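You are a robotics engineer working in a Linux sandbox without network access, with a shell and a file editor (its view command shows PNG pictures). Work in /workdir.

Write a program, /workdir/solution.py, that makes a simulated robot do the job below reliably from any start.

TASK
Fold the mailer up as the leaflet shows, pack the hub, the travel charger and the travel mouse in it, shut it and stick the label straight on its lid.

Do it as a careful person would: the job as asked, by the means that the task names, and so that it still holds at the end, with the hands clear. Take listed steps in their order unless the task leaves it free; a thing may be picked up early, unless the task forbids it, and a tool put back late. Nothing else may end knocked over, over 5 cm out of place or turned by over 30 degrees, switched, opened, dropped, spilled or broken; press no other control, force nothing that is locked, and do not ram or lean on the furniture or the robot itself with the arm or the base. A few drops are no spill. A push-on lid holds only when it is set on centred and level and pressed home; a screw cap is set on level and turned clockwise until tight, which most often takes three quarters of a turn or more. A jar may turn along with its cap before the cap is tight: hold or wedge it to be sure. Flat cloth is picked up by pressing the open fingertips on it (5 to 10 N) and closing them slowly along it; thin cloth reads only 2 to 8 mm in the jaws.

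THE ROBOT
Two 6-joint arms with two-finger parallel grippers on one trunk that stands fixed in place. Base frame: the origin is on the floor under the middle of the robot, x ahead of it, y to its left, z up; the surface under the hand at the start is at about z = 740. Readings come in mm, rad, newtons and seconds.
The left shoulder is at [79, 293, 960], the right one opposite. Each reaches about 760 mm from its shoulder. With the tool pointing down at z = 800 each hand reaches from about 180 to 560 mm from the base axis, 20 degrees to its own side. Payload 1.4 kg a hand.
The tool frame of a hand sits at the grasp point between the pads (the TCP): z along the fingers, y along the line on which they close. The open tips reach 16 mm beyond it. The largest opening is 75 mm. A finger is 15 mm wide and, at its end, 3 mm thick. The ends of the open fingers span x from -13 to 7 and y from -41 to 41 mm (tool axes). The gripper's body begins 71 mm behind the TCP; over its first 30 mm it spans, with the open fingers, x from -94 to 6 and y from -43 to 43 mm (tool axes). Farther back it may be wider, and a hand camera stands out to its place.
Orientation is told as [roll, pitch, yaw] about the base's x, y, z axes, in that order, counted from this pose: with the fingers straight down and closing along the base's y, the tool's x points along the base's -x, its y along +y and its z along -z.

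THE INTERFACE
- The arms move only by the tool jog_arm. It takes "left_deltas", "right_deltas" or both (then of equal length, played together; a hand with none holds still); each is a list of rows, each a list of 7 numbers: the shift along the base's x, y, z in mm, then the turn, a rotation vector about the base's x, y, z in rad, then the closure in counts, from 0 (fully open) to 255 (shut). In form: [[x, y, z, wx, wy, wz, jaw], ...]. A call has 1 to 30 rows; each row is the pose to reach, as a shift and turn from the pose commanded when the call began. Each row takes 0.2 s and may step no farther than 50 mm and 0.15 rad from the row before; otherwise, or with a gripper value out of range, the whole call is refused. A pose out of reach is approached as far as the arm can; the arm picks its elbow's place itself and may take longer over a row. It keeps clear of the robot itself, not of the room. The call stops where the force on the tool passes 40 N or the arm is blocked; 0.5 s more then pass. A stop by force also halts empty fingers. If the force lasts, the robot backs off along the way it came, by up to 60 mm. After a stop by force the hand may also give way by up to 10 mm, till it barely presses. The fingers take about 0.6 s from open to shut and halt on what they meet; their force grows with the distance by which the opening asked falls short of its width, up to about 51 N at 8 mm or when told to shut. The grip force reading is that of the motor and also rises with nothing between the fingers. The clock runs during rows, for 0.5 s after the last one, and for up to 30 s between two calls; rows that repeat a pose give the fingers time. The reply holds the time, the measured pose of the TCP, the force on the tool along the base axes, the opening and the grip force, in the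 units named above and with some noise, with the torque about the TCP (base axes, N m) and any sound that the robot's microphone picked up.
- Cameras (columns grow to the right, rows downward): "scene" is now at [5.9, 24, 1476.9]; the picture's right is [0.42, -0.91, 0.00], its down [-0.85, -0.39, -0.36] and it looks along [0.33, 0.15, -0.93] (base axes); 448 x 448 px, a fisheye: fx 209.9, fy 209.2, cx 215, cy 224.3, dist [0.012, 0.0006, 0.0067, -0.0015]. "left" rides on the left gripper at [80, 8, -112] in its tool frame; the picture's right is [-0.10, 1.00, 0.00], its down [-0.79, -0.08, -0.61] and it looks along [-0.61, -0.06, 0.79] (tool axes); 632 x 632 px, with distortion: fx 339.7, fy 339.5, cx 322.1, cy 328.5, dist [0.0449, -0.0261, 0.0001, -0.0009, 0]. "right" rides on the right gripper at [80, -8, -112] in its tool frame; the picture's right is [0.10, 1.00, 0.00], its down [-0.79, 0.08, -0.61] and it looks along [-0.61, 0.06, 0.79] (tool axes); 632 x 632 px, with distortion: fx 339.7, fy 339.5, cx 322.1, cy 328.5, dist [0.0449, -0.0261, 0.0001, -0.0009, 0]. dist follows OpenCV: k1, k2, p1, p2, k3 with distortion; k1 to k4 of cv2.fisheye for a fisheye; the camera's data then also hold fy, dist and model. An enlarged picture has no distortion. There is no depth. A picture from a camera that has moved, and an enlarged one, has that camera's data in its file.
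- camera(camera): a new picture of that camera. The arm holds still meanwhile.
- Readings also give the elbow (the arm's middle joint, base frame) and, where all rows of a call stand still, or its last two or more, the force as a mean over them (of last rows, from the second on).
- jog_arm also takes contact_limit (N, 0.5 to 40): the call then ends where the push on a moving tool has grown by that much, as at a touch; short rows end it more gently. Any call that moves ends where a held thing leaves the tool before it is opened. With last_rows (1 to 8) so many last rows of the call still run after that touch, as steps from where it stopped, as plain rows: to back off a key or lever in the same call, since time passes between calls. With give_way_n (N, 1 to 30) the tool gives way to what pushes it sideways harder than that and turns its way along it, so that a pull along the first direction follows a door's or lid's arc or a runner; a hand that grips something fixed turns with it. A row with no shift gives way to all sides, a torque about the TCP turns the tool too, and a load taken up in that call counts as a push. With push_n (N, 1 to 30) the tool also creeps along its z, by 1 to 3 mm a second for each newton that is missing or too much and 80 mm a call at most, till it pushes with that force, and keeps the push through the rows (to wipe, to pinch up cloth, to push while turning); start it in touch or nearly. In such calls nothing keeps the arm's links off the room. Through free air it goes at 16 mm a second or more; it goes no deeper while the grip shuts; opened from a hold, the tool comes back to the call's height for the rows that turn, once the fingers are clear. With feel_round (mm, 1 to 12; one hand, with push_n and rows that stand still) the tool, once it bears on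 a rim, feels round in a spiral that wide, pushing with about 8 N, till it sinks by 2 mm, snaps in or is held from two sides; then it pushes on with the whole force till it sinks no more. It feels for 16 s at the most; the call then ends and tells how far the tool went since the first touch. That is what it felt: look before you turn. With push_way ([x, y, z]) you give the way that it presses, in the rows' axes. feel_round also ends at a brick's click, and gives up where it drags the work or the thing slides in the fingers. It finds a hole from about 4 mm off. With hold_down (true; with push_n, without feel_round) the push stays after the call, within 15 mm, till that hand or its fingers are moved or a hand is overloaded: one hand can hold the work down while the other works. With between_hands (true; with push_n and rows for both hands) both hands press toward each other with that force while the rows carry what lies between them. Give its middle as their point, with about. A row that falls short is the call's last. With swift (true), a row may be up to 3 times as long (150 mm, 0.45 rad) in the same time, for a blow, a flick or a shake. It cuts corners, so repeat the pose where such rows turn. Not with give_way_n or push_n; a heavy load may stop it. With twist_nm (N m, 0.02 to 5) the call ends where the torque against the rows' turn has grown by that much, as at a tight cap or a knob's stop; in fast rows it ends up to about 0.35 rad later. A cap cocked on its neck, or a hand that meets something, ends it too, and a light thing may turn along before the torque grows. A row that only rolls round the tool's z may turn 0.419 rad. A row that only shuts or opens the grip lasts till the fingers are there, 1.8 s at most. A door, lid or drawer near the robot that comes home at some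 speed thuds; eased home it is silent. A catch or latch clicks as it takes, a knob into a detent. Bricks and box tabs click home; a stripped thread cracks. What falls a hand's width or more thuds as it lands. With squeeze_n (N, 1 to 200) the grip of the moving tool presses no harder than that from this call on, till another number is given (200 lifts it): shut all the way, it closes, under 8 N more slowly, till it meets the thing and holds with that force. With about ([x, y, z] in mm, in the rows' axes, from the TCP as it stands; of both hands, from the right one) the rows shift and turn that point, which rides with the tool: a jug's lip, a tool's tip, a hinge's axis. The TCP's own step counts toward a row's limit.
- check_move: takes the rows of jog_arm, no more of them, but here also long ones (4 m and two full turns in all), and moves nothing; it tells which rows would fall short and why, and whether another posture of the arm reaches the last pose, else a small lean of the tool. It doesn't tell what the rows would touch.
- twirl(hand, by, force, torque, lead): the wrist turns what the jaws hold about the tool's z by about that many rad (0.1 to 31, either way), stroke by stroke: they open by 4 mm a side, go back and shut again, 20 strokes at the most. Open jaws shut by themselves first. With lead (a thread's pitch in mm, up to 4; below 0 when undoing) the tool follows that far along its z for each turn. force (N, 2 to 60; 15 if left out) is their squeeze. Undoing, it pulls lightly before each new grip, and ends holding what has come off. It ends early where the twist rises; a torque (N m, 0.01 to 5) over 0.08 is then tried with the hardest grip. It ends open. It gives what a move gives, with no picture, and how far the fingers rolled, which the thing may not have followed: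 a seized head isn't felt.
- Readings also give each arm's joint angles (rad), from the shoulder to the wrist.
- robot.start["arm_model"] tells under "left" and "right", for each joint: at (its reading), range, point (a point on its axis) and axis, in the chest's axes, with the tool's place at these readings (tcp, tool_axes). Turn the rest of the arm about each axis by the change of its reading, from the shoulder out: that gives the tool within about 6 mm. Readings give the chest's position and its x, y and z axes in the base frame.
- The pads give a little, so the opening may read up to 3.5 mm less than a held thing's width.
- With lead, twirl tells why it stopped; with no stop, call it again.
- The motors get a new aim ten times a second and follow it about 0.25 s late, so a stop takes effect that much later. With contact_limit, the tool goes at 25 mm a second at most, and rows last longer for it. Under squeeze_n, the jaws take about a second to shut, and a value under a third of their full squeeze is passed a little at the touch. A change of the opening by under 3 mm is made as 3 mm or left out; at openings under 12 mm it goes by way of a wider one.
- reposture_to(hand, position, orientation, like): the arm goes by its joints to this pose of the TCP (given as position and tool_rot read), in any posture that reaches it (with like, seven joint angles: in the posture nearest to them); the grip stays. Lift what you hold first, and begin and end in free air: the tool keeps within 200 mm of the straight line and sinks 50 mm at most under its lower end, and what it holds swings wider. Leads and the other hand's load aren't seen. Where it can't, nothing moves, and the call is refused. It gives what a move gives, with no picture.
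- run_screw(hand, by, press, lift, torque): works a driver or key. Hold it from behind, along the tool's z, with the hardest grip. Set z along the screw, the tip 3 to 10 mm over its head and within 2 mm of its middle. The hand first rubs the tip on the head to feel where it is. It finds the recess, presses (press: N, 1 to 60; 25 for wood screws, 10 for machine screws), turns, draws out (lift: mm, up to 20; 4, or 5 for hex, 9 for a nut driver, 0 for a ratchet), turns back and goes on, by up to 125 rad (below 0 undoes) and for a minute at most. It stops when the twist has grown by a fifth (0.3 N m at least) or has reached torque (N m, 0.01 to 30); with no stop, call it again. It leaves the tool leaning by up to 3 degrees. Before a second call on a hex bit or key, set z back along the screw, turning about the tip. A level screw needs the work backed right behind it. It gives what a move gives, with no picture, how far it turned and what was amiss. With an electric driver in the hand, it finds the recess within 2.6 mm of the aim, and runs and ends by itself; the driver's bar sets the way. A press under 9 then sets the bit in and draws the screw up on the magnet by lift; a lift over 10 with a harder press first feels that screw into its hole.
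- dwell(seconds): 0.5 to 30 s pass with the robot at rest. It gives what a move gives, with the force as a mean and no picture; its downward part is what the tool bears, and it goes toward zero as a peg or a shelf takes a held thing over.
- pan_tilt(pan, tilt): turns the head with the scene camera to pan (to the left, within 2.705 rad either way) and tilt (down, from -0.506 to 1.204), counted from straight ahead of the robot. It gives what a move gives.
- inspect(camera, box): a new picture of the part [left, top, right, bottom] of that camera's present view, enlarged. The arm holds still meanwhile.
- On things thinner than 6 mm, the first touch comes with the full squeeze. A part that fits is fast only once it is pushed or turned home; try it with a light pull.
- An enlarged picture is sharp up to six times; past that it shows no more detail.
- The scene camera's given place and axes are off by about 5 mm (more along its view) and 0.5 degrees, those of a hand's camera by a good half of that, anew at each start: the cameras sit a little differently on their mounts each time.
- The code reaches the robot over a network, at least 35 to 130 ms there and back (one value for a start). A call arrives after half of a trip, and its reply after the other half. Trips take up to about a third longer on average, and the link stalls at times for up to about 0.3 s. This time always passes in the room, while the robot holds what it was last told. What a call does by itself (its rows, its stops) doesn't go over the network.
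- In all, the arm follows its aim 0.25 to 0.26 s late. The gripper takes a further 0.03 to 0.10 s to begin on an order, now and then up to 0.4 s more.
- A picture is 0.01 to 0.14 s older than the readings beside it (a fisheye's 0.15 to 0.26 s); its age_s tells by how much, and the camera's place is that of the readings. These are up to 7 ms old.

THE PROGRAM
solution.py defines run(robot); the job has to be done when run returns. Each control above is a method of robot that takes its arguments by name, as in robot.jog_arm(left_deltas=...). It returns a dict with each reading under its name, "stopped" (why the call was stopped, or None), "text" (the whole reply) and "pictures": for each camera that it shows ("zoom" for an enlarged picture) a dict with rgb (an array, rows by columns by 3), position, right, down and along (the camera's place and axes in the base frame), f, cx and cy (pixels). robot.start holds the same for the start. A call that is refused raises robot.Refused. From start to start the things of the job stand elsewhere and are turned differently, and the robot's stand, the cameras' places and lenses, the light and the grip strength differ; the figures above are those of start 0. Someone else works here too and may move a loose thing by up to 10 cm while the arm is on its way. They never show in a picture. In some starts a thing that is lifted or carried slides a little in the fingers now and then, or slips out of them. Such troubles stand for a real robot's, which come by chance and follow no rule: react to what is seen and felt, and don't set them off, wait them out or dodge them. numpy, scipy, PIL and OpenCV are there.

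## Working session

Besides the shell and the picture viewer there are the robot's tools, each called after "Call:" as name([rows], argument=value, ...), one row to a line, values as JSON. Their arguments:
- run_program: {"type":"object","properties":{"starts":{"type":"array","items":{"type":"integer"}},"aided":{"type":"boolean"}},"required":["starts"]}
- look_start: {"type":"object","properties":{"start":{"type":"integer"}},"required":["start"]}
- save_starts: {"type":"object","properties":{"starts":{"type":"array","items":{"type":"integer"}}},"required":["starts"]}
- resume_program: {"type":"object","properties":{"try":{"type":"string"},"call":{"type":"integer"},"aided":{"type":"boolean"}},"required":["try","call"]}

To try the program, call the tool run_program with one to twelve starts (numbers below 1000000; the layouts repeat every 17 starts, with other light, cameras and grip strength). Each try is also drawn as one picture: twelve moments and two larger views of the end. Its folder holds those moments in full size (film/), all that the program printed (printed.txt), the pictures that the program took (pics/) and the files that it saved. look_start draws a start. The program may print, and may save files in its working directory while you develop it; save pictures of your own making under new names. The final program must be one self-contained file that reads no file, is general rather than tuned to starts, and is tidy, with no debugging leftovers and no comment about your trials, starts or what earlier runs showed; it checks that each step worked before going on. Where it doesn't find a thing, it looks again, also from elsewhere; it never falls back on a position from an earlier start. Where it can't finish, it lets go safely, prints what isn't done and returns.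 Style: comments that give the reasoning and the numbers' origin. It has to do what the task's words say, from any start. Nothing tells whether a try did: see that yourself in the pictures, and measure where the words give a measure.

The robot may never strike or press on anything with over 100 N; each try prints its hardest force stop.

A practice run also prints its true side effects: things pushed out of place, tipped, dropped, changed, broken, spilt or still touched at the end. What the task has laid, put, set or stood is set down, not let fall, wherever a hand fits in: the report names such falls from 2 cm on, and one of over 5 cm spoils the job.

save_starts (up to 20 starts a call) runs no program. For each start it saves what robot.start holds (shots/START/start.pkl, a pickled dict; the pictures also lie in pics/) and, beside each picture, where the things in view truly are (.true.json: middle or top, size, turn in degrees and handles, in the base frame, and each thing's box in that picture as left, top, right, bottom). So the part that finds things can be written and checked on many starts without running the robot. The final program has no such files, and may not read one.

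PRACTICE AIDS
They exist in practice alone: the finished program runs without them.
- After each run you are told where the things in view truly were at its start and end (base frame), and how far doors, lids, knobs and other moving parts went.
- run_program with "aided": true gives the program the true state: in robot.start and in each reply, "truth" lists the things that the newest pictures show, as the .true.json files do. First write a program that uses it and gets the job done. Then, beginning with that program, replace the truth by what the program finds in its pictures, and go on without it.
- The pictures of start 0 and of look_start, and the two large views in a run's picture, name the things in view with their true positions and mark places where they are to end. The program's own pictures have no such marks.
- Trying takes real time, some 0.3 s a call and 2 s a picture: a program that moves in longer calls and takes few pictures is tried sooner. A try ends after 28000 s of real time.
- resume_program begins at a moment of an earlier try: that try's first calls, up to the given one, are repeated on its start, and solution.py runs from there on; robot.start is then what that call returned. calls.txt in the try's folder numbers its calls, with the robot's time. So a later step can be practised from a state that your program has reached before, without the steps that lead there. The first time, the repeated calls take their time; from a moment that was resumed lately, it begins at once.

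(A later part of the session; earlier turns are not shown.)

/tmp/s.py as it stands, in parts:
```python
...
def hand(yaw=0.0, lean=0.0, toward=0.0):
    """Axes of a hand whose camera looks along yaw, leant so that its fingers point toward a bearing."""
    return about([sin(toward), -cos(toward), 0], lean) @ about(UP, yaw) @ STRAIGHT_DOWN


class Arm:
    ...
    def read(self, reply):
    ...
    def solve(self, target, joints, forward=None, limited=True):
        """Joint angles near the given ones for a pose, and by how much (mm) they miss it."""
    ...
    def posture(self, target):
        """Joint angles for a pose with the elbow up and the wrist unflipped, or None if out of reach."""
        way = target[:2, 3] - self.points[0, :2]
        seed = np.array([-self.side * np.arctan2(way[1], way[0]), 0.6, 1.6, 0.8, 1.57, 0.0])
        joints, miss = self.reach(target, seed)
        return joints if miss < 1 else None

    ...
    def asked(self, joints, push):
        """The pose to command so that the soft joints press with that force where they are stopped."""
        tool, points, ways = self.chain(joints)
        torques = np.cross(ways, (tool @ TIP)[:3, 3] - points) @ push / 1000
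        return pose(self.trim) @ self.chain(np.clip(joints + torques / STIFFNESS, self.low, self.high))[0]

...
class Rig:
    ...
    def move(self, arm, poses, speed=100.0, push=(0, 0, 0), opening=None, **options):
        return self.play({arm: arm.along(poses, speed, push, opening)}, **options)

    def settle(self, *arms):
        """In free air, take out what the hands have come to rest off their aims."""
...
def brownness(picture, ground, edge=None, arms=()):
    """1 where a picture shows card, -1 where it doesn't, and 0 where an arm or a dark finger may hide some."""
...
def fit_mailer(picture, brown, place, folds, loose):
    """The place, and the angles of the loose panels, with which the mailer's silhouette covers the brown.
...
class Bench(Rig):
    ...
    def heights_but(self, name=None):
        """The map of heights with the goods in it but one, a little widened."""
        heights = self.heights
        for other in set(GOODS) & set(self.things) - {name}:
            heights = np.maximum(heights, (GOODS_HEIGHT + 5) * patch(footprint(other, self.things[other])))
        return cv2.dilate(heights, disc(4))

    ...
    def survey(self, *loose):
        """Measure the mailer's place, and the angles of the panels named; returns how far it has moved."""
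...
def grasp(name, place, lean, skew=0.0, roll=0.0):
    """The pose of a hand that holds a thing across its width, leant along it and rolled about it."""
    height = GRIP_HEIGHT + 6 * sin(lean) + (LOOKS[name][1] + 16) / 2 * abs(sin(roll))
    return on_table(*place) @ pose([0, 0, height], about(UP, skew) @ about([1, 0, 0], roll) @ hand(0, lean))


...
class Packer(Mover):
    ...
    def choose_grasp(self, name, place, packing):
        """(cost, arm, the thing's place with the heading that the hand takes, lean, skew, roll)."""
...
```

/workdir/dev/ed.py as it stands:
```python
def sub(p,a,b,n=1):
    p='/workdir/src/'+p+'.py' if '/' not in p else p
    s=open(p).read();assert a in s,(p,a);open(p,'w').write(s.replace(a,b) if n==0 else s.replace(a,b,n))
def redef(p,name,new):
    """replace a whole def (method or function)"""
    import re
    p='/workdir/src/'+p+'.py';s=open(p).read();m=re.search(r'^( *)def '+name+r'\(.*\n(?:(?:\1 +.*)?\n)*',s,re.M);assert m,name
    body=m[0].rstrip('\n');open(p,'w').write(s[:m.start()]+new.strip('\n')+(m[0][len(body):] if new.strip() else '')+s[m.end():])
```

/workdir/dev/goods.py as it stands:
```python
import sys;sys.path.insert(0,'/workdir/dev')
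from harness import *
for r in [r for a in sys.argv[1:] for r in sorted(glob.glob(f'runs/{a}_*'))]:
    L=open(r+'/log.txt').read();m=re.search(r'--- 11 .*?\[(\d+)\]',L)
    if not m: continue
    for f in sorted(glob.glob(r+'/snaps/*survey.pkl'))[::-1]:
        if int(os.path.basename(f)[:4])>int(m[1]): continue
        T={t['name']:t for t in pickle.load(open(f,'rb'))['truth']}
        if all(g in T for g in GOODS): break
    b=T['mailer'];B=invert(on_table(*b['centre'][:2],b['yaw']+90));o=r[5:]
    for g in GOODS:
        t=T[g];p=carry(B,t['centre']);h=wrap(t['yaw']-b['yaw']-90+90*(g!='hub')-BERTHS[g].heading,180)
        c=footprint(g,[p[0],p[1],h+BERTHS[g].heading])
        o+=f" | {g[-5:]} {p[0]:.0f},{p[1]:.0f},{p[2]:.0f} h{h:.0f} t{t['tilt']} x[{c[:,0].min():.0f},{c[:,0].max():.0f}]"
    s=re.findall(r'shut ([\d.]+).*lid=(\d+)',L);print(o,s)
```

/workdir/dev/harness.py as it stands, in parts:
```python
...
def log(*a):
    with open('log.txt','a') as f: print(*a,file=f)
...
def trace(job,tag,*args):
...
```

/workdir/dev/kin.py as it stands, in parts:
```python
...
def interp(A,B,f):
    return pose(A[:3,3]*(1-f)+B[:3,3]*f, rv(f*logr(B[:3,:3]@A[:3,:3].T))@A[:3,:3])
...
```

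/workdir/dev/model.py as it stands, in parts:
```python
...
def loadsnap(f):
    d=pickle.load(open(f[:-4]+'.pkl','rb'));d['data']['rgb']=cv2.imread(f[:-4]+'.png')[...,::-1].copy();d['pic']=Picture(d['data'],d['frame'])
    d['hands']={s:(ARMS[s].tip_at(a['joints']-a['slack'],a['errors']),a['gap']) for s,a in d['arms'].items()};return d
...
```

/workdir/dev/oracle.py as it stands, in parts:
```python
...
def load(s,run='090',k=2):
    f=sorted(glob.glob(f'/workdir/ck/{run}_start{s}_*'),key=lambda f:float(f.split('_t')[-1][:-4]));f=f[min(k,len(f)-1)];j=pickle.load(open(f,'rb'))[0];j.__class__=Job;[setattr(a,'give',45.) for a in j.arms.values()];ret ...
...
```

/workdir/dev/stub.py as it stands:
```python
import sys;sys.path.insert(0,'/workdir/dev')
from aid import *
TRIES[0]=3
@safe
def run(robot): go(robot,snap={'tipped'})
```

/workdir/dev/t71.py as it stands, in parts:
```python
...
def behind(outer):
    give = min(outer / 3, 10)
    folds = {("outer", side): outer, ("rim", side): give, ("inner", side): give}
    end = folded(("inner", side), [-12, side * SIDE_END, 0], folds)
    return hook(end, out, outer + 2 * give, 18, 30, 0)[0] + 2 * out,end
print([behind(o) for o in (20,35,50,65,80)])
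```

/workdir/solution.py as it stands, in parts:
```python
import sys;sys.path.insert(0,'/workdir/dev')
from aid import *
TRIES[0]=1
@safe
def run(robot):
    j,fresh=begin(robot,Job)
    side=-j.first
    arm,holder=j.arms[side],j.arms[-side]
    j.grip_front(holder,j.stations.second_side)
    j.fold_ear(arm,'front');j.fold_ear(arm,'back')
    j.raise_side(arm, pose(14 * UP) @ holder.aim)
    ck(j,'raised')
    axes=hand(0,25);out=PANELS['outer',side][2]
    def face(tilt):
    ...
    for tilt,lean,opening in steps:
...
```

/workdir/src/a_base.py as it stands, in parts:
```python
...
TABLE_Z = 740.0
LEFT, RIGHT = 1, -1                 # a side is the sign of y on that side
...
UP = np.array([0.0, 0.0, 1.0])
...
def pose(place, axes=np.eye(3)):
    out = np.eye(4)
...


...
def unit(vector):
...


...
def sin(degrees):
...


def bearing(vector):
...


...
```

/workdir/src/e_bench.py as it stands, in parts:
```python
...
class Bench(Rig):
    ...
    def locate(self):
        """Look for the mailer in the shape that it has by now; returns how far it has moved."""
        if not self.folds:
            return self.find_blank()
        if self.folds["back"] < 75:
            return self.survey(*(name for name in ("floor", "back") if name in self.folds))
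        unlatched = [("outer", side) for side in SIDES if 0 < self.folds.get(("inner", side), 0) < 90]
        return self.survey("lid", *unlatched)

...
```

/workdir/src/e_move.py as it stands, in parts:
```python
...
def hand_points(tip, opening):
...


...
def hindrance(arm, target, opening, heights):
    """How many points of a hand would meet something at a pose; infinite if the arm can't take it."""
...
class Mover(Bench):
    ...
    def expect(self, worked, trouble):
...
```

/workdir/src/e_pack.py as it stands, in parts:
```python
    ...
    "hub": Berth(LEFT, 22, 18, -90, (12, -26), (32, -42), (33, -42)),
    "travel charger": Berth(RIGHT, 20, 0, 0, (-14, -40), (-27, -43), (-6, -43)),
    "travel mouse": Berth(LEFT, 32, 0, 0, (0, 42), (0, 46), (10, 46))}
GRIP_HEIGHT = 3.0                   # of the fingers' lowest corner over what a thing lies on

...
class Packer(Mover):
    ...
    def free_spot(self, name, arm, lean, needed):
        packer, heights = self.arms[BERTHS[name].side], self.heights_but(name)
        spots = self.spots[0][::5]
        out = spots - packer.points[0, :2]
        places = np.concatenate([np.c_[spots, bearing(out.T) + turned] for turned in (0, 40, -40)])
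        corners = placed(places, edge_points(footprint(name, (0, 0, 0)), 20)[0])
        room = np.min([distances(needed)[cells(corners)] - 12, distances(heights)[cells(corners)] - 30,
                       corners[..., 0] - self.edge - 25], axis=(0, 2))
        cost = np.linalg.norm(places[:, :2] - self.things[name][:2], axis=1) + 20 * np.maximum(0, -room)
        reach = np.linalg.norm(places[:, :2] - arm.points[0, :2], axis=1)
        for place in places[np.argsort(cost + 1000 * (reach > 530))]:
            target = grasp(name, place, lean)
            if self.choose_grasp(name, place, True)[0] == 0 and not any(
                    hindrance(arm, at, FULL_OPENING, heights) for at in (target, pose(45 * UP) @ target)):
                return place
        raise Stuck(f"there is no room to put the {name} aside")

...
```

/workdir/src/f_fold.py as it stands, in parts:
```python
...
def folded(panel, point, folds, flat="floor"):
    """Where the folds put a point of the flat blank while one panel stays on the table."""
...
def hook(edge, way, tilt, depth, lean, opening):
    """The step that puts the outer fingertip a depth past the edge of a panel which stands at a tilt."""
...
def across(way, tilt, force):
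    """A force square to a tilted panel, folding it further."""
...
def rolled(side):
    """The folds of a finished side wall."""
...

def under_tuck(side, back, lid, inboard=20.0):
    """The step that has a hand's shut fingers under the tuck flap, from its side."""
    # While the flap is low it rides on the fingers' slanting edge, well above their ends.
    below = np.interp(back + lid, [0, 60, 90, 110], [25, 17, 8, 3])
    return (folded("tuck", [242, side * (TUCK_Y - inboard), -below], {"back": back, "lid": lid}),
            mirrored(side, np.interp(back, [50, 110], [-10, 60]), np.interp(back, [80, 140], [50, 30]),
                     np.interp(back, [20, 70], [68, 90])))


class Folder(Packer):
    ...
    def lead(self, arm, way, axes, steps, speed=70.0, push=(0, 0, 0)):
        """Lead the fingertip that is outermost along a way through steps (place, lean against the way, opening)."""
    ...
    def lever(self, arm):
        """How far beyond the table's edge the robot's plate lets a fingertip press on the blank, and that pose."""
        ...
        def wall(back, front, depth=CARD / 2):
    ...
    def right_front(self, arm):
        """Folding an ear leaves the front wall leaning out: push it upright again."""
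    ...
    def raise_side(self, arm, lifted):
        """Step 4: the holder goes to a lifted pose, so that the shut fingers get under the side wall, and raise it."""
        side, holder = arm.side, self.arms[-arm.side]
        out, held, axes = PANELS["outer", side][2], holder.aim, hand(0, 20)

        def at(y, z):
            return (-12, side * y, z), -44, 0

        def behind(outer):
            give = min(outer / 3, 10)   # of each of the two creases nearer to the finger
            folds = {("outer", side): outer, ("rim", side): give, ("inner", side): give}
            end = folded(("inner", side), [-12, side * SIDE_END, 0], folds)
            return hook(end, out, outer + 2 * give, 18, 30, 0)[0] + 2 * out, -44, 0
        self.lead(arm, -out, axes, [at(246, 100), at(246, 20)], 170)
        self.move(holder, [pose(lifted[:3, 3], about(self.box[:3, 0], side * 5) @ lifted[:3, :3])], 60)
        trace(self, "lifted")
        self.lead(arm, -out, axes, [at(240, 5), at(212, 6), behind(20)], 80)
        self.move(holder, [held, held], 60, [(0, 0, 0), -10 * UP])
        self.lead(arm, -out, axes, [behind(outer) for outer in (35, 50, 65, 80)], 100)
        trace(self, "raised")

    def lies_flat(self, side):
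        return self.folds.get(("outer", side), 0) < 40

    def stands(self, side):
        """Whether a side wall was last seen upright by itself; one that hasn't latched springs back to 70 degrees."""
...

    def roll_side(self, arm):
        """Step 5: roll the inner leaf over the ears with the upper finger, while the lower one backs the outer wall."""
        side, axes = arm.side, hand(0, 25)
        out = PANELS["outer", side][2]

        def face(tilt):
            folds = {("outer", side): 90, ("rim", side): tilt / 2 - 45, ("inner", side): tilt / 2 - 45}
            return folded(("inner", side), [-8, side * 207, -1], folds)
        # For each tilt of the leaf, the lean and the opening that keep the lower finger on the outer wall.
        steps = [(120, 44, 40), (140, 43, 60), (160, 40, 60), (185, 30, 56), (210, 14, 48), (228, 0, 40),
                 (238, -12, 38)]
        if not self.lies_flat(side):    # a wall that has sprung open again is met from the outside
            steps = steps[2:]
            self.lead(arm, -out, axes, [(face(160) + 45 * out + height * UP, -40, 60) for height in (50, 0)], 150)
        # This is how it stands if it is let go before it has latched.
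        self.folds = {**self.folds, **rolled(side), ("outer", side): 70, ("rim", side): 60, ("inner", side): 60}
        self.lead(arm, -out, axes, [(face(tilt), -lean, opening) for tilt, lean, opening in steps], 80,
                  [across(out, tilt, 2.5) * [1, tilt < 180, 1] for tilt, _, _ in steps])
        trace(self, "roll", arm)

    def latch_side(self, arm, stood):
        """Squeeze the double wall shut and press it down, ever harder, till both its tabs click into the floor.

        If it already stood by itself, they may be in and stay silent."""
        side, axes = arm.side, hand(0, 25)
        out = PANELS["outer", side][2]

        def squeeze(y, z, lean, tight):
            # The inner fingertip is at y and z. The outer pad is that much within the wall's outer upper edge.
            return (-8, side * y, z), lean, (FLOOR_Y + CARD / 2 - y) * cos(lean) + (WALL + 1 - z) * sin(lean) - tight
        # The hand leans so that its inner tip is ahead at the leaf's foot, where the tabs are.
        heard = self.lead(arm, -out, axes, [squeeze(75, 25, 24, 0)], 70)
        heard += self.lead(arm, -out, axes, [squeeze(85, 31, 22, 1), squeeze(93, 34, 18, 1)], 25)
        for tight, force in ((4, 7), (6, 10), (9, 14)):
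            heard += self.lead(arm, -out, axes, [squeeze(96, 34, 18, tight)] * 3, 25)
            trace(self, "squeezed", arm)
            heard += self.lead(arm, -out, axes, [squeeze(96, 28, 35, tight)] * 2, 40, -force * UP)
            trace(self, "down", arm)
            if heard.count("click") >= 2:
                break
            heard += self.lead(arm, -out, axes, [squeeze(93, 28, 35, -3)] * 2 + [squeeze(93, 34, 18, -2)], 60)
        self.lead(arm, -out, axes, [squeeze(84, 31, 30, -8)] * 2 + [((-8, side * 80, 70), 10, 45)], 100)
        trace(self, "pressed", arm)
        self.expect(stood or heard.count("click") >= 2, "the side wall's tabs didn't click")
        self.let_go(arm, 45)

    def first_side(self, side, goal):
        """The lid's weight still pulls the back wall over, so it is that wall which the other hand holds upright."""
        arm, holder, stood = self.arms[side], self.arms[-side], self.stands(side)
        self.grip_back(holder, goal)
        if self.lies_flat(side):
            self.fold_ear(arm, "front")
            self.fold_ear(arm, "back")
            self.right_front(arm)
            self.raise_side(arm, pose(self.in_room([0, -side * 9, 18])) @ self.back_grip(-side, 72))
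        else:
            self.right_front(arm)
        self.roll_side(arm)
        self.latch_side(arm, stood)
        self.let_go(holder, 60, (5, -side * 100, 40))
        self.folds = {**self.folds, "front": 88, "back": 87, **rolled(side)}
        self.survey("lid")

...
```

```bash
cd /workdir; python - <<'E'
import glob,re,numpy as np
for f in sorted(glob.glob('runs/09[08]_*/log.txt')+glob.glob('runs/10[25]_*/log.txt')):
    L=open(f).read().split('\n')
    for i,l in enumerate(L):
        m=re.search(r'\] roll: .*\| ([lr]) off \[(.*?)\]',l)
        if m:
            S=m[1].upper();g=lambda k:float((re.search(' '+S+k+r'=(-?\d+)',l) or [0,'nan'])[1]);o=list(map(float,m[2].split()))
            if abs(o[0])>3 or g('t')<95 or not 38<g('i')<52 or o[2]>3:
                lid=[re.search(r' lid=(-?\d+)',x)[1] for x in L[:i] if ' lid=' in x][-1]
                print(f[5:17],'lid',lid,re.sub(r' '+('R' if S=='L' else 'L')+r'\w+=[-\d]+','',l)[:170])
E
```

```text
090_start56/ lid 5 [411] roll: box 355,-100,743 h-4 TILT 1 B=86 F=76 RBe=88 RFe=8 Rt=35 Rw=22 | r off [ 0.9  1.6 -1.5] F [-1 -1  0] g39.3
090_start59/ lid 6 [319] roll: box 371,55,741 h5 B=86 F~86 RBe=89 RFe=89 Ri=46 Ro=89 Rt=98 Rw=-1 | r off [3.7 2.2 1.9] F [-2 -2  3] g36.5
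090_start65/ lid 6 [334] roll: box 355,-28,742 h1 B~89 F=90 RBe=89 RFe=89 Ri=46 Ro=88 Rt=98 | r off [0.7 3.3 3.9] F [-2  0  2] g38.1
098_start72/ lid 6 [282] roll: box 319,74,741 h0 B=86 F~86 RBe=90 RFe=90 Ri=34 Ro=90 Rt=99 Rw=-1 | r off [2.2 6.6 4.8] F [0 0 0] g38.2
098_start73/ lid 6 [373] roll: box 354,-7,741 h0 B~89 F=90 LBe=90 LFe=91 Li=44 Lo=89 Lt=99 | l off [ 1.5 -3.   3.2] F [0 1 1] g36.5
098_start74/ lid 6 [330] roll: box 349,-6,741 h5 B~89 F=90 RBe=90 RFe=90 Ri=38 Ro=89 Rt=98 | r off [0.5 3.5 4.5] F [-2 -1  3] g39.6
098_start75/ lid 7 [307] roll: box 354,-5,742 h1 B~89 F=90 RBe=90 RFe=95 Ri=42 Ro=90 Rt=99 | r off [0.3 2.8 3.2] F [2 1 2] g37.1
102_start103 lid 6 [450] roll: box 359,31,741 h-5 B=86 F~85 RBe=90 RFe=90 Ri=54 Ro=90 Rt=92 | r off [ 0.2  2.2 -1.3] F [ 0 -1  2] g36.7
102_start108 lid 5 [381] roll: box 402,-7,742 h-26 B~89 F=90 LBe=90 LFe=90 Li=92 Lo=90 Lt=87 | l off [-0.6 -1.2 -0.9] F [-2  2  0] g39.0
102_start108 lid 5 [415] roll: box 402,-7,742 h-25 B~89 F=90 LBe=90 LFe=90 Li=90 Lo=90 Lt=90 | l off [-1.  -1.5 -0.9] F [-2  2  1] g39.0
102_start114 lid 6 [409] roll: box 363,-24,741 h-6 B~89 F=90 LBe=90 LFe=93 Li=43 Lo=89 Lt=98 | l off [-0.5 -3.   3.2] F [-2  2  2] g36.4
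105_start106 lid 7 [327] roll: box 351,-10,741 h-1 B~89 F=90 LBe=90 LFe=94 Li=40 Lo=90 Lt=99 | l off [ 3.9 -3.8  3.2] F [-1  2  1] g38.4
105_start108 lid 7 [348] roll: box 399,-7,741 h-25 B~89 F=90 LBe=90 LFe=91 Li=42 Lo=90 Lt=98 | l off [ 0.8 -2.5  3.2] F [ 0 -2  2] g39.1
105_start108 lid 7 [372] roll: box 404,-10,741 h-27 B~89 F=90 LBe=89 LFe=89 Li=71 Lo=88 Lt=76 | l off [-1.5 -0.5  1.5] F [-1  3  2] g37.6
105_start111 lid 6 [351] roll: box 357,-51,741 h-5 B~89 F=89 LBe=90 LFe=90 Li=44 Lo=90 Lt=100 | l off [-9.7 -3.5 -0.9] F [-2  3  2] g38.2
105_start114 lid 7 [388] roll: box 365,-25,741 h-5 B~89 F=90 LBe=90 LFe=94 Li=14 Lo=90 Lt=27 | l off [-4.1  4.5  4.5] F [-1  5  1] g39.2
105_start118 lid 7 [253] roll: box 358,-14,741 h-2 B~87 F=88 RBe=90 RFe=90 Ri=46 Ro=90 Rt=99 | r off [ 3.2  4.3 -0.8] F [0 0 1] g38.4
105_start118 lid 7 [290] roll: box 348,-28,741 h-1 B~88 F=90 LBe=90 LFe=89 Li=47 Lo=89 Lt=98 | l off [ 6.4 -2.3 -1. ] F [-2  1  3] g37.6
105_start119 lid 7 [303] roll: box 363,-7,741 h0 B~88 F=90 LBe=90 LFe=90 Li=47 Lo=90 Lt=99 | l off [ 4.6 -1.5  0.3] F [-1  3  3] g36.7
```

```bash
cd /workdir; grep -n "def fit_mailer" -A48 src/d_sight.py; ls runs/105_start114/snaps | grep -E "^04.*survey.*png"; grep -E "survey" runs/105_start114/log.txt | tail -8 | cut -c1-200; grep -l "Lo:\|Ro:" runs/*/log.txt
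```

```text
175:def fit_mailer(picture, brown, place, folds, loose):
176-    """The place, and the angles of the loose panels, with which the mailer's silhouette covers the brown.
177-
178-    Also returns the share of it that does."""
179-    def state(x):
180-        turned = {name: folds.get(name, 0) + by for name, by in zip(loose, x[3:])}
181-        return place + x[:3] * [1, 1, 0.4], {**folds, **turned}
182-
183-    def score(x):
184-        # A panel whose angle doesn't show keeps the one expected.
185-        return brown[silhouette(picture, *state(x)) > 0].sum() - 2 * abs(x[3:]).sum()
186-    ways = np.eye(3 + len(loose))
187-    x = climb(score, np.r_[ways, -np.diff(ways[3:], axis=0)])       # next panels may turn against each other
188-    covered = brown[silhouette(picture, *state(x)) > 0]
189-    return *state(x), np.sum(covered > 0) / max(np.sum(covered != 0), 0.3 * len(covered), 1)
0411_survey.png
0412_survey.png
0413_survey.png
0418_survey.png
0422_survey.png
0436_survey.png
0440_survey.png
0443_survey.png
[411] survey [378.5 -43.    6.6] err[1.5 0.1 0.3] 0.96 lid:8 Louter:38 | box 378,-39,741 h6 B~88 F~90 Li=2 Lt=33 RBe=90 RFe=90 Ri=99 Ro=90 Rt=80 Rw=-1
[412] survey [379.  -42.5   6.6] err[2.  0.6 0.3] 0.96 lid:8 Louter:42 | box 378,-39,741 h6 B~88 F~90 Li=2 Lt=33 RBe=90 RFe=90 Ri=99 Ro=90 Rt=80 Rw=-1
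[413] survey [379.  -43.    6.6] err[2.  0.1 0.3] 0.96 lid:8 Louter:38 | box 378,-39,741 h6 B~88 F~90 Li=2 Lt=33 RBe=90 RFe=90 Ri=99 Ro=90 Rt=80 Rw=-1
[418] survey [380.  -43.    6.6] err[2.  0.1 0.3] 0.96 lid:8 | box 379,-39,742 h6 B=88 F=90 LFe=88 RBe=90 RFe=90 Ri=99 Ro=90 Rt=80 Rw=-1 lid=6
[422] survey [369.  -30.   -5.2] err[ 1.1 -0.9 -0.5] 0.96 lid:9 | box 369,-25,743 h-5 TILT 1 B=88 F=90 Li=2 Lt=33 RBe=90 RFe=90 Ri=99 Ro=90 Rt=80 Rw=-1
[436] survey [372.  -36.5  -7.2] err[ 2.1 -0.4 -0.5] 0.96 lid:8 Louter:19 | box 371,-32,741 h-7 B~88 F~89 Li=1 Lt=32 RBe=90 RFe=90 Ri=98 Ro=90 Rt=81 Rw=-1
[440] survey [374.  -36.5  -7.4] err[ 2.1 -0.4 -0.7] 0.96 lid:8 | box 373,-32,741 h-7 B=88 F=90 LFe=90 RBe=90 RFe=90 Ri=98 Ro=90 Rt=81 Rw=-1 lid=6
[443] survey [368.5 -29.   -5.4] err[ 2.6  1.2 -0.7] 0.96 lid:9 | box 367,-26,742 h-5 B=88 F=90 LFe=90 RBe=90 RFe=90 Ri=98 Ro=90 Rt=81 Rw=-1 lid=6
```

```bash
cd /workdir/dev; grep -n "def climb" -A22 ../src/*.py | cut -d- -f3- ; cat > t72.py <<'E'
from model import *
for f in sorted(glob.glob('/workdir/runs/*/log.txt')):
    if int(f[14:17])<86: continue
    for l in open(f):
        m=re.match(r'\[(\d+)\] survey.* ([LR])outer:(-?\d+)',l)
        if not m: continue
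        g=glob.glob(os.path.dirname(f)+'/snaps/%04d_survey.pkl'%int(m[1]))
        if not g: continue
        d=loadsnap(g[0]);side=1 if m[2]=='L' else -1
        j=pickle.load(open(sorted(glob.glob('/workdir/ck/'+f.split('/')[3]+'_*'))[0],'rb'))[0]
        for s,a in j.arms.items(): a.__dict__.update(d['arms'][s])
        p=d['pic'];brown=brownness(p,j.ground,j.edge,j.arms.values())
        T={t['name']:t.get('now') for t in d['truth']};n='mailer '+('left' if side>0 else 'right')
        names=[(k,side) for k in('outer','rim','inner')];o=[]
        for start in((70,60,60),(45,5,5)):
            pl,fo,c=fit_mailer(p,brown,d['place'],{**d['folds'],**dict(zip(names,start))},['lid']+names);o.append([round(fo[k]) for k in names])
        print(f.split('/')[3],m[1],'was',m[3],'true',[T.get(n+k) for k in(' outer wall',' wall top',' inner wall')],o)
E
sed -n 78,81p model.py; python t72.py
```

```text
../src/a_base.py:113:def climb(score, ways):
    """The numbers near zero that score highest, sought along the ways in ever shorter steps."""
    x = np.zeros(ways.shape[1])
    best = score(x)
    for step in (16, 8, 4, 2, 1, 0.5):
        before = None
        while before != best:
            before = best
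            for way in np.r_[ways, -ways] * step:
                while (tried := score(x + way)) > best:
                    x, best = x + way, tried
    return x


# ---------------------------------------------------------------- pictures

class Picture:
    """A camera's picture with its lens, and the pose that the camera is believed to have had."""

    def __init__(self, data, frame=None):
        self.data, self.rgb = data, data["rgb"]
        axes = Rotation.from_matrix(np.c_[data["right"], data["down"], data["along"]])
        self.told = pose(data["position"], axes.as_matrix())
def loadsnap(f):
    d=pickle.load(open(f[:-4]+'.pkl','rb'));d['data']['rgb']=cv2.imread(f[:-4]+'.png')[...,::-1].copy();d['pic']=Picture(d['data'],d['frame'])
    d['hands']={s:(ARMS[s].tip_at(a['joints']-a['slack'],a['errors']),a['gap']) for s,a in d['arms'].items()};return d
def overlay(d,folds={},box=None):
090_start56 433 was -30 true [0.0, 35.1, -0.5] [[-1, 2, 38], [-3, 16, 22]]
090_start56 446 was -30 true [-0.0, 34.9, -0.5] [[1, -11, 48], [-2, 30, 6]]
098_start72 358 was 54 true [None, None, None] [[54, 65, 60], [54, 105, 5]]
098_start72 386 was 54 true [None, None, None] [[54, 60, 60], [54, 44, -2]]
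102_start108 371 was 90 true [None, None, None] [[90, 60, 60], [109, -15, 1]]
102_start108 404 was 92 true [None, None, None] [[92, 60, 60], [109, -4, -10]]
105_start108 366 was 54 true [None, 57.3, None] [[54, 60, 60], [70, 8, 29]]
105_start114 411 was 38 true [None, 32.9, 1.5] [[40, 68, 105], [48, 7, 38]]
105_start114 412 was 42 true [None, 32.9, 1.5] [[42, 92, 80], [49, 36, 5]]
105_start114 413 was 38 true [None, 32.9, 1.5] [[40, 66, 108], [48, 6, 40]]
105_start114 436 was 19 true [None, 32.3, 1.2] [[54, 8, 26], [48, 78, -44]]
```

```bash
cd /workdir; grep -h "squeezed" runs/09[08]_*/log.txt runs/10[25]_*/log.txt | grep -o "g[0-9.]*$" | tr -d g | sort -n | awk '{a[NR]=$1} END{print NR,a[1],a[int(NR*.5)],a[int(NR*.8)],a[int(NR*.9)]; for(i=NR-12;i<=NR;i++) printf a[i]" "}'; echo
cd dev; cat > p1.py <<'E'
from ed import *
sub('f_fold','''        self.lead(arm, -out, axes, [at(246, 100), at(246, 20)], 170)
''','''        self.lead(arm, -out, axes, [at(246, 100), at(246, 20)], 170)
        self.settle(arm)
''')
sub('f_fold',"hook(end, out, outer + 2 * give, 18, 30, 0)","hook(end, out, outer + 2 * give, 20, 30, 0)")
sub('f_fold','''("outer", side), 0) < 40''','''("outer", side), 0) < 22''')
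redef('f_fold','roll_side','''
    def roll_side(self, arm, raised):
        """Step 5: roll the inner leaf over the ears with the upper finger, while the lower one backs the outer wall."""
        side, axes = arm.side, hand(0, 25)
        out = PANELS["outer", side][2]

        def face(tilt):
            # The fingertip keeps 20 mm from the leaf's end, or it may slip past it; at last it needs the longer lever.
            folds = {("outer", side): 90, ("rim", side): tilt / 2 - 45, ("inner", side): tilt / 2 - 45}
            x, y = (np.interp(tilt, [180, 238], ends) for ends in ((-14, -8), (202, 207)))
            return folded(("inner", side), [x, side * y, -1], folds)
        # For each tilt of the leaf, the lean and the opening that keep the lower finger on the outer wall.
        steps = [(120, 44, 36), (140, 43, 54), (160, 40, 55), (185, 30, 51), (210, 14, 46), (228, 0, 39),
                 (238, -12, 38)]
        if not raised:      # a wall that has sprung open again is scooped up from outside, however far it was rolled
            steps, way = steps[2:], [(246, 100, 0), (246, 22, 0), (190, 48, 10), (135, 73, 54)]
            self.lead(arm, -out, axes, [((-14, side * y, z), -43, opening) for y, z, opening in way], 130)
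        # This is how it stands if it is let go before it has latched.
        self.folds = {**self.folds, **rolled(side), ("outer", side): 70, ("rim", side): 60, ("inner", side): 60}
        self.lead(arm, -out, axes, [(face(tilt), -lean, opening) for tilt, lean, opening in steps], 80,
                  [across(out, tilt, 2.5) * [1, tilt < 180, 1] for tilt, _, _ in steps])
        trace(self, "roll", arm)
''')
sub('f_fold','''            trace(self, "squeezed", arm)
''','''            trace(self, "squeezed", arm)
            self.expect(arm.gap < 25, "the inner leaf isn't rolled in")     # the double wall reads 10 to 16 here
''')
sub('f_fold','''            self.right_front(arm)
        self.roll_side(arm)
''','''            self.right_front(arm)
        self.roll_side(arm, self.lies_flat(side))
''')
sub('f_fold','''        self.roll_side(arm)
''','''        self.roll_side(arm, self.lies_flat(side))
''')
sub('f_fold','def roll_side(self, arm, raised)','def roll_side(self, arm)')
sub('f_fold','self.roll_side(arm, self.lies_flat(side))','self.roll_side(arm)',0)
sub('f_fold','''        if not raised:      # a wall that has sprung open again is scooped up from outside, however far it was rolled
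''','''        if not self.lies_flat(side):    # a wall that has sprung open again is scooped up from outside, rolled or not
''')
sub('e_bench','''        unlatched = [("outer", side) for side in SIDES if 0 < self.folds.get(("inner", side), 0) < 90]
        return self.survey("lid", *unlatched)''','''        unlatched = [side for side in SIDES if 0 < self.folds.get(("inner", side), 0) < 90]
        return self.survey("lid", *((name, side) for side in unlatched for name in ("outer", "rim")))''')
E
python p1.py; sed -i "s/\['lid'\]+names)/['lid']+names[:2])/; s/for start in((70,60,60),(45,5,5))/for start in((70,60,60),)/" t72.py; python t72.py
```

```text
95 6.1 14.7 15.1 15.3
15.2 15.2 15.3 15.3 15.4 15.4 15.4 15.5 15.5 16.3 33.6 33.6 33.6 
090_start56 433 was -30 true [0.0, 35.1, -0.5] [[2, -24, 60]]
090_start56 446 was -30 true [-0.0, 34.9, -0.5] [[2, -24, 60]]
098_start72 358 was 54 true [None, None, None] [[54, 65, 60]]
098_start72 386 was 54 true [None, None, None] [[54, 60, 60]]
102_start108 371 was 90 true [None, None, None] [[90, 60, 60]]
102_start108 404 was 92 true [None, None, None] [[92, 60, 60]]
105_start108 366 was 54 true [None, 57.3, None] [[54, 60, 60]]
105_start114 411 was 38 true [None, 32.9, 1.5] [[39, 108, 60]]
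105_start114 412 was 42 true [None, 32.9, 1.5] [[42, 99, 60]]
105_start114 413 was 38 true [None, 32.9, 1.5] [[40, 112, 60]]
105_start114 436 was 19 true [None, 32.3, 1.2] [[50, -20, 60]]
```

```bash
cd /workdir; grep -n -B4 -A4 "robot's body" runs/105_start110/log.txt | cut -c1-330 | head -30; cat dev/t64.py
```

```text
14-[200] seek hub (0.41,[506.4 352.4 -33.1]) err[-1.2 -1.6 -0.4]
15-CHECKPOINT making room 105_start110 203
16---- 2 opening the blank [203] t=241.3
17-[217] dragged [ 357.  -135.7   78.8] [236.5 -10.    0. ]
18:   # 227 right hand out of reach, approached as far as the arm can: row 1 (row 1: the arm would meet the robot's body; short by 4.0 mm and 0.017 rad)
19:   # 229 right hand out of reach, approached as far as the arm can: row 1 (row 1: the arm would meet the robot's body; short by 20.0 mm and 0.087 rad)
20:   # 231 right hand out of reach, approached as far as the arm can: row 1 (row 1: the arm would meet the robot's body; short by 7.0 mm and 0.017 rad)
21-[236] dragged [291.  -75.4  38.4] [236.5 -10.    0. ]
22:   # 247 right hand out of reach, approached as far as the arm can: row 2 (row 2: the arm would meet the robot's body; short by 14.0 mm and 0.052 rad)
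23:   # 248 right hand out of reach, approached as far as the arm can: row 1 (row 1: the arm would meet the robot's body; short by 14.0 mm and 0.052 rad)
24:   # 249 right hand out of reach, approached as far as the arm can: row 1 (row 1: the arm would meet the robot's body; short by 12.0 mm and 0.052 rad)
25-   # 250 stopped in row 2 (right hand): the force on the tool passed its limit at 47 N (the readings are from after the stop); the commanded pose is now the measured one
26-[256] dragged [234.5  -8.8   3.3] [236.5 -10.    0. ]
27-[270] dragged [235.7  -8.8   2.9] [236.5 -10.    0. ]
28-[278] tipped: box 234,-8,752 h2 TILT 17 B~16 F~-17 | r off [-1.8 -1.2  0.7] F [-1 -1  2] g0.0
from oracle import *
for s in [102,108,111,114,115,116]:
    j=load(s,'102',1);o=f'{s} L{s%17}'
    for a in j.arms.values(): a.give=45.
    for goal in j.route(j.place,j.stations.opening)+[j.stations.walls]:
        H=BENT_BLANK if goal is j.stations.walls else FLAT_BLANK
        tracks = placed(np.linspace(j.place, j.place + shift(j.place, goal), 6), H.points)
        tracks += (tracks - tracks.mean(0)) * (0.17 + 2 / (np.linalg.norm(tracks[5] - tracks[0], axis=1)[:, None] + 1))
        way=[];o+=' |'
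        for arm in j.arms.values():
            try: way=j.drag_way(arm,tracks.swapaxes(0,1),H,way)
            except Stuck: o+=' STUCK';continue
            Q=np.array([arm.posture(w) for w in way]);o+=f' {Q[:,2].max()*57.3:.0f}/{np.degrees(np.arccos(-way[0][2,2])):.0f}>{np.degrees(np.arccos(-way[5][2,2])):.0f}'
        j.place=goal
    print(o)
```

```bash
cd /workdir; awk '/--- 8/,/--- 9/' runs/105_start112/log.txt | sed -E 's/ [LR][A-Za-z]+=[-0-9]+//g' | cut -c1-200; n=$(awk '/--- 8/,/--- 9/' runs/105_start112/log.txt | grep "down" | grep -o "^\[[0-9]*" | tr -d '['); sed -n "$((n-6)),$((n+2))p" runs/105_start112/calls.txt | cut -c1-150; python dev/goods.py 105
```

```text
--- 8 packing the travel charger [359] t=631.6
[361] survey [362.  -17.   -5.6] err[ 1.1 -1.   0.4] 0.92 lid:6 | box 357,-14,741 h-6 B~89 F~90
[366] sight travel charger 0.72 [-1.5  0.  -1.3] err[-0.1 -0.7  0.1]
[370] gripped: box 357,-14,741 h-6 B=89 F~90 lid=5 | r off [ 0.2  0.1 -0.3] F [-1  0  1] g43.5
[373] survey [362.  -17.   -5.6] err[ 1.1 -1.   0.4] 0.92 lid:6 | box 357,-14,741 h-6 B=89 F=90 lid=5
[376] over: box 357,-14,742 h-6 TILT 1 B=89 F=90 lid=5 | r off [ 0.1 -0.1 -0.4] F [ 0  1 -2] g43.5
[380] down: box 359,-14,741 h-5 B=89 F=90 lid=3 | r off [-2.9 -0.5  2.9] F [-7 -1 12] g43.5
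[385] survey [367.  -17.5  -5.6] err[ 1.1 -1.5  0.4] 0.88 lid:7 | box 362,-14,741 h-6 B~89 F~90
CHECKPOINT packing the travel charger 105_start112 387
--- 9 packing the travel mouse [387] t=667.4
374 650.7 s jog_arm
375 651.7 s jog_arm
376 652.8 s jog_arm
377 655.0 s jog_arm
378 655.9 s jog_arm
379 656.7 s jog_arm
380 658.2 s jog_arm
381 659.6 s jog_arm
382 661.5 s jog_arm
105_start106 | hub 36,-41,11 h1 t0 x[18,54] | arger -14,-47,14 h4 t0 x[-47,19] | mouse 6,43,15 h0 t0 x[-42,54] [('90.00', '88')]
105_start110 | hub 35,-40,11 h1 t0 x[17,53] | arger -14,-42,14 h1 t0 x[-47,18] | mouse 7,45,15 h0 t0 x[-40,55] [('90.00', '88')]
105_start111 | hub 37,-42,11 h-1 t0 x[19,55] | arger -12,-43,14 h0 t0 x[-44,20] | mouse 8,43,15 h-1 t0 x[-40,56] [('90.00', '88')]
105_start112 | hub 34,-42,11 h0 t0 x[17,51] | arger -21,-48,14 h-2 t0 x[-54,12] | mouse 7,41,15 h0 t0 x[-41,54] [('90.00', '88')]
105_start113 | hub 33,-41,11 h1 t0 x[15,51] | arger -16,-47,14 h3 t0 x[-49,17] | mouse 7,44,15 h1 t0 x[-41,55] [('90.00', '88')]
105_start115 | hub 35,-42,11 h1 t0 x[17,53] | arger -14,-47,14 h1 t0 x[-46,19] | mouse 8,45,15 h-1 t0 x[-40,56] [('90.00', '88')]
105_start117 | hub 38,-41,11 h0 t0 x[21,55] | arger -11,-43,14 h0 t0 x[-43,21] | mouse 8,45,15 h0 t0 x[-40,55] [('90.00', '88')]
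105_start118 | hub 34,-41,11 h0 t0 x[17,51] | arger -15,-48,14 h0 t0 x[-47,17] | mouse 7,44,15 h2 t0 x[-41,55] [('90.00', '88')]
105_start119 | hub 35,-41,11 h2 t0 x[16,54] | arger -14,-44,14 h2 t0 x[-47,19] | mouse 8,45,15 h1 t0 x[-40,56] [('90.00', '88')]
```

```bash
cd /workdir/dev; cat > p1.py <<'E'
from ed import *
sub('f_fold','# the double wall reads 10 to 16 here','# the double wall reads 16 at most')
sub('f_fold','''def under_tuck(''','''def sprung(side):
    """The folds of a side wall that was let go before it had latched."""
    return {**rolled(side), ("outer", side): 70, ("rim", side): 60, ("inner", side): 60}


def under_tuck(''')
sub('f_fold','''        self.move(holder, [held, held], 60, [(0, 0, 0), -10 * UP])
''','''        self.folds = {**self.folds, **sprung(side)}
        self.move(holder, [held, held], 60, [(0, 0, 0), -10 * UP])
''')
sub('f_fold','''        if not self.lies_flat(side):    # a wall that has sprung open again is scooped up from outside, rolled or not
''','''        if not raised:      # a wall that has sprung open again is scooped up from outside, however far it was rolled
''')
sub('f_fold','def roll_side(self, arm)','def roll_side(self, arm, raised)')
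sub('f_fold','''        # This is how it stands if it is let go before it has latched.
        self.folds = {**self.folds, **rolled(side), ("outer", side): 70, ("rim", side): 60, ("inner", side): 60}
''','''            self.folds = {**self.folds, **sprung(side)}
''')
sub('f_fold','''        arm, holder, stood = self.arms[side], self.arms[-side], self.stands(side)
''','''        arm, holder, flat, stood = self.arms[side], self.arms[-side], self.lies_flat(side), self.stands(side)
''',0)
sub('f_fold','        if self.lies_flat(side):\n','        if flat:\n',0)
sub('f_fold','self.roll_side(arm)','self.roll_side(arm, flat)',0)
sub('e_pack','Berth(RIGHT, 20, 0, 0, (-14, -40), (-27, -43), (-6, -43))','Berth(RIGHT, 24, 0, 0, (-14, -40), (-25, -43), (-6, -43))')
sub('e_pack','''            target = grasp(name, place, lean)
            if self.choose_grasp(name, place, True)[0] == 0 and not any(
                    hindrance(arm, at, FULL_OPENING, heights) for at in (target, pose(45 * UP) @ target)):
                return place
''','''            target = grasp(name, place, lean)
            if all(self.choose_grasp(name, place + off, True)[0] == 0 for off in LANDING_ERRORS) and not any(
                    hindrance(arm, at, FULL_OPENING, heights) for at in (target, pose(45 * UP) @ target)):
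                return place
''')
sub('e_pack','''GRIP_HEIGHT = 3.0 ''','''LANDING_ERRORS = np.array([(0, 0, 0), (-8, 0, 6), (-8, 0, -6), (8, 0, 0)])     # of a thing that is put aside
GRIP_HEIGHT = 3.0 ''')
redef('e_move','drag_way','''
    def meets_body(self, arm, way):
        """Whether the robot would hold an arm off its body on a way, or as far past its end as a lagging hand is sent."""
        joints, rows, onward = arm.posture(way[0]), [], unit((way[-1] - way[0])[:3, 3])
        for target in way + [pose(far * onward) @ way[-1] for far in (8, 16)]:
            joints = arm.solve(target, joints)[0]
            rows.append(arm.row(arm.asked(joints, -8 * UP), 0))
        return "robot's body" in self.robot.check_move(**{arm.name + "_deltas": rows})["text"]

    def drag_way(self, arm, tracks, handle, other):
        """The poses of a hand along the track farthest out on its side that it can follow, clear of the other's way."""
        heights, tight = self.heights_but(), []
        for track in sorted(tracks, key=lambda track: -min(arm.side * track[:, 1])):
            out = track - arm.points[0, :2]
            # Beyond 400 mm from its shoulder a hand has to lean outward; nearer, that would fold the arm up.
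            leans = np.interp(np.linalg.norm(out, axis=1), [380, 620], [handle.lean, 45])
            for twist in handle.twists if track[:, 0].min() > self.edge + 12 else ():
                # Leant fingers stand on a corner, 6 mm from their middle.
                way = [pose([*point, TABLE_Z + handle.top + 6 * sin(lean)],
                            hand(bearing(out[3]) - arm.side * twist, lean, bearing(out[3])))
                       for point, lean in zip(track, leans)]
                tried = [way[0], way[3], way[5], pose(100 * UP) @ way[0], pose(30 * UP) @ way[5]]
                if (all(cdist(hand_points(a, 0), hand_points(b, 0)).min() > 35 for a, b in zip(way, other))
                        and not any(hindrance(arm, at, 0, heights) for at in tried)):
                    if not self.meets_body(arm, way):
                        return way
                    trace(self, "note", "tight", arm.name, track[0], track[5], twist)
                    tight.append(way)
        self.expect(tight, "the mailer is out of reach")
        return tight[0]
''')
E
python p1.py; grep -n "def unit" -A4 ../src/a_base.py; cd ..; cp dev/stub.py solution.py; python dev/build.py /tmp/built.py; awk 'length>120' /tmp/built.py; cat dev/build.py
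```

```text
87:def unit(vector):
88-    vector = np.asarray(vector, float)
89-    return vector / (np.linalg.norm(vector, axis=-1, keepdims=True) + 1e-12)
90-
91-
/tmp/built.py 2374 lines; 1 long; unused: ['run']
        """Whether the robot would hold an arm off its body on a way, or as far past its end as a lagging hand is sent."""
"""src/*.py -> one self-contained file (argv[1], default solution.py)"""
import glob,re,sys,ast
parts=[open(f).read().strip('\n') for f in sorted(glob.glob('/workdir/src/*.py'))]
s='\n\n\n'.join(parts)+'\n'
s=re.sub(r'^ *trace\(.*\n','',s,flags=re.M)
assert 'trace' not in s and 'truth' not in s
tree=ast.parse(s)
out=sys.argv[1] if len(sys.argv)>1 else '/workdir/solution.py'
open(out,'w').write(s)
long=[i+1 for i,l in enumerate(s.split('\n')) if len(l)>120]
names=[n.name for n in ast.walk(tree) if isinstance(n,(ast.FunctionDef,ast.ClassDef))]+[t.id for n in tree.body if isinstance(n,ast.Assign) for t in ast.walk(n) if isinstance(t,ast.Name) and isinstance(t.ctx,ast.Store)]+[a.asname or a.name for n in tree.body if isinstance(n,(ast.Import,ast.ImportFrom)) for a in n.names]
unused=[n for n in set(names) if len(re.findall(r'\b'+n+r'\b',s))<2]
for f in ast.walk(tree):
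    if isinstance(f,ast.FunctionDef):
        st={n.id for n in ast.walk(f) if isinstance(n,ast.Name) and isinstance(n.ctx,ast.Store)}|{a.arg for a in f.args.args};ld={n.id for n in ast.walk(f) if isinstance(n,ast.Name) and isinstance(n.ctx,ast.Load)}
        unused+=[f.name+'.'+n for n in st-ld-{'_','self'}]
print(out,s.count('\n'),'lines;',len(long),'long;','unused:',unused)
```

```bash
cd /workdir; python - <<'E'
import sys;sys.path.insert(0,'dev')
from ed import *
sub('e_move','"""Whether the robot would hold an arm off its body on a way, or as far past its end as a lagging hand is sent."""','"""Whether the robot would hold an arm off its body on a way, or past its end, where a lagging hand is sent."""')
E
```

```text
(no output)
```

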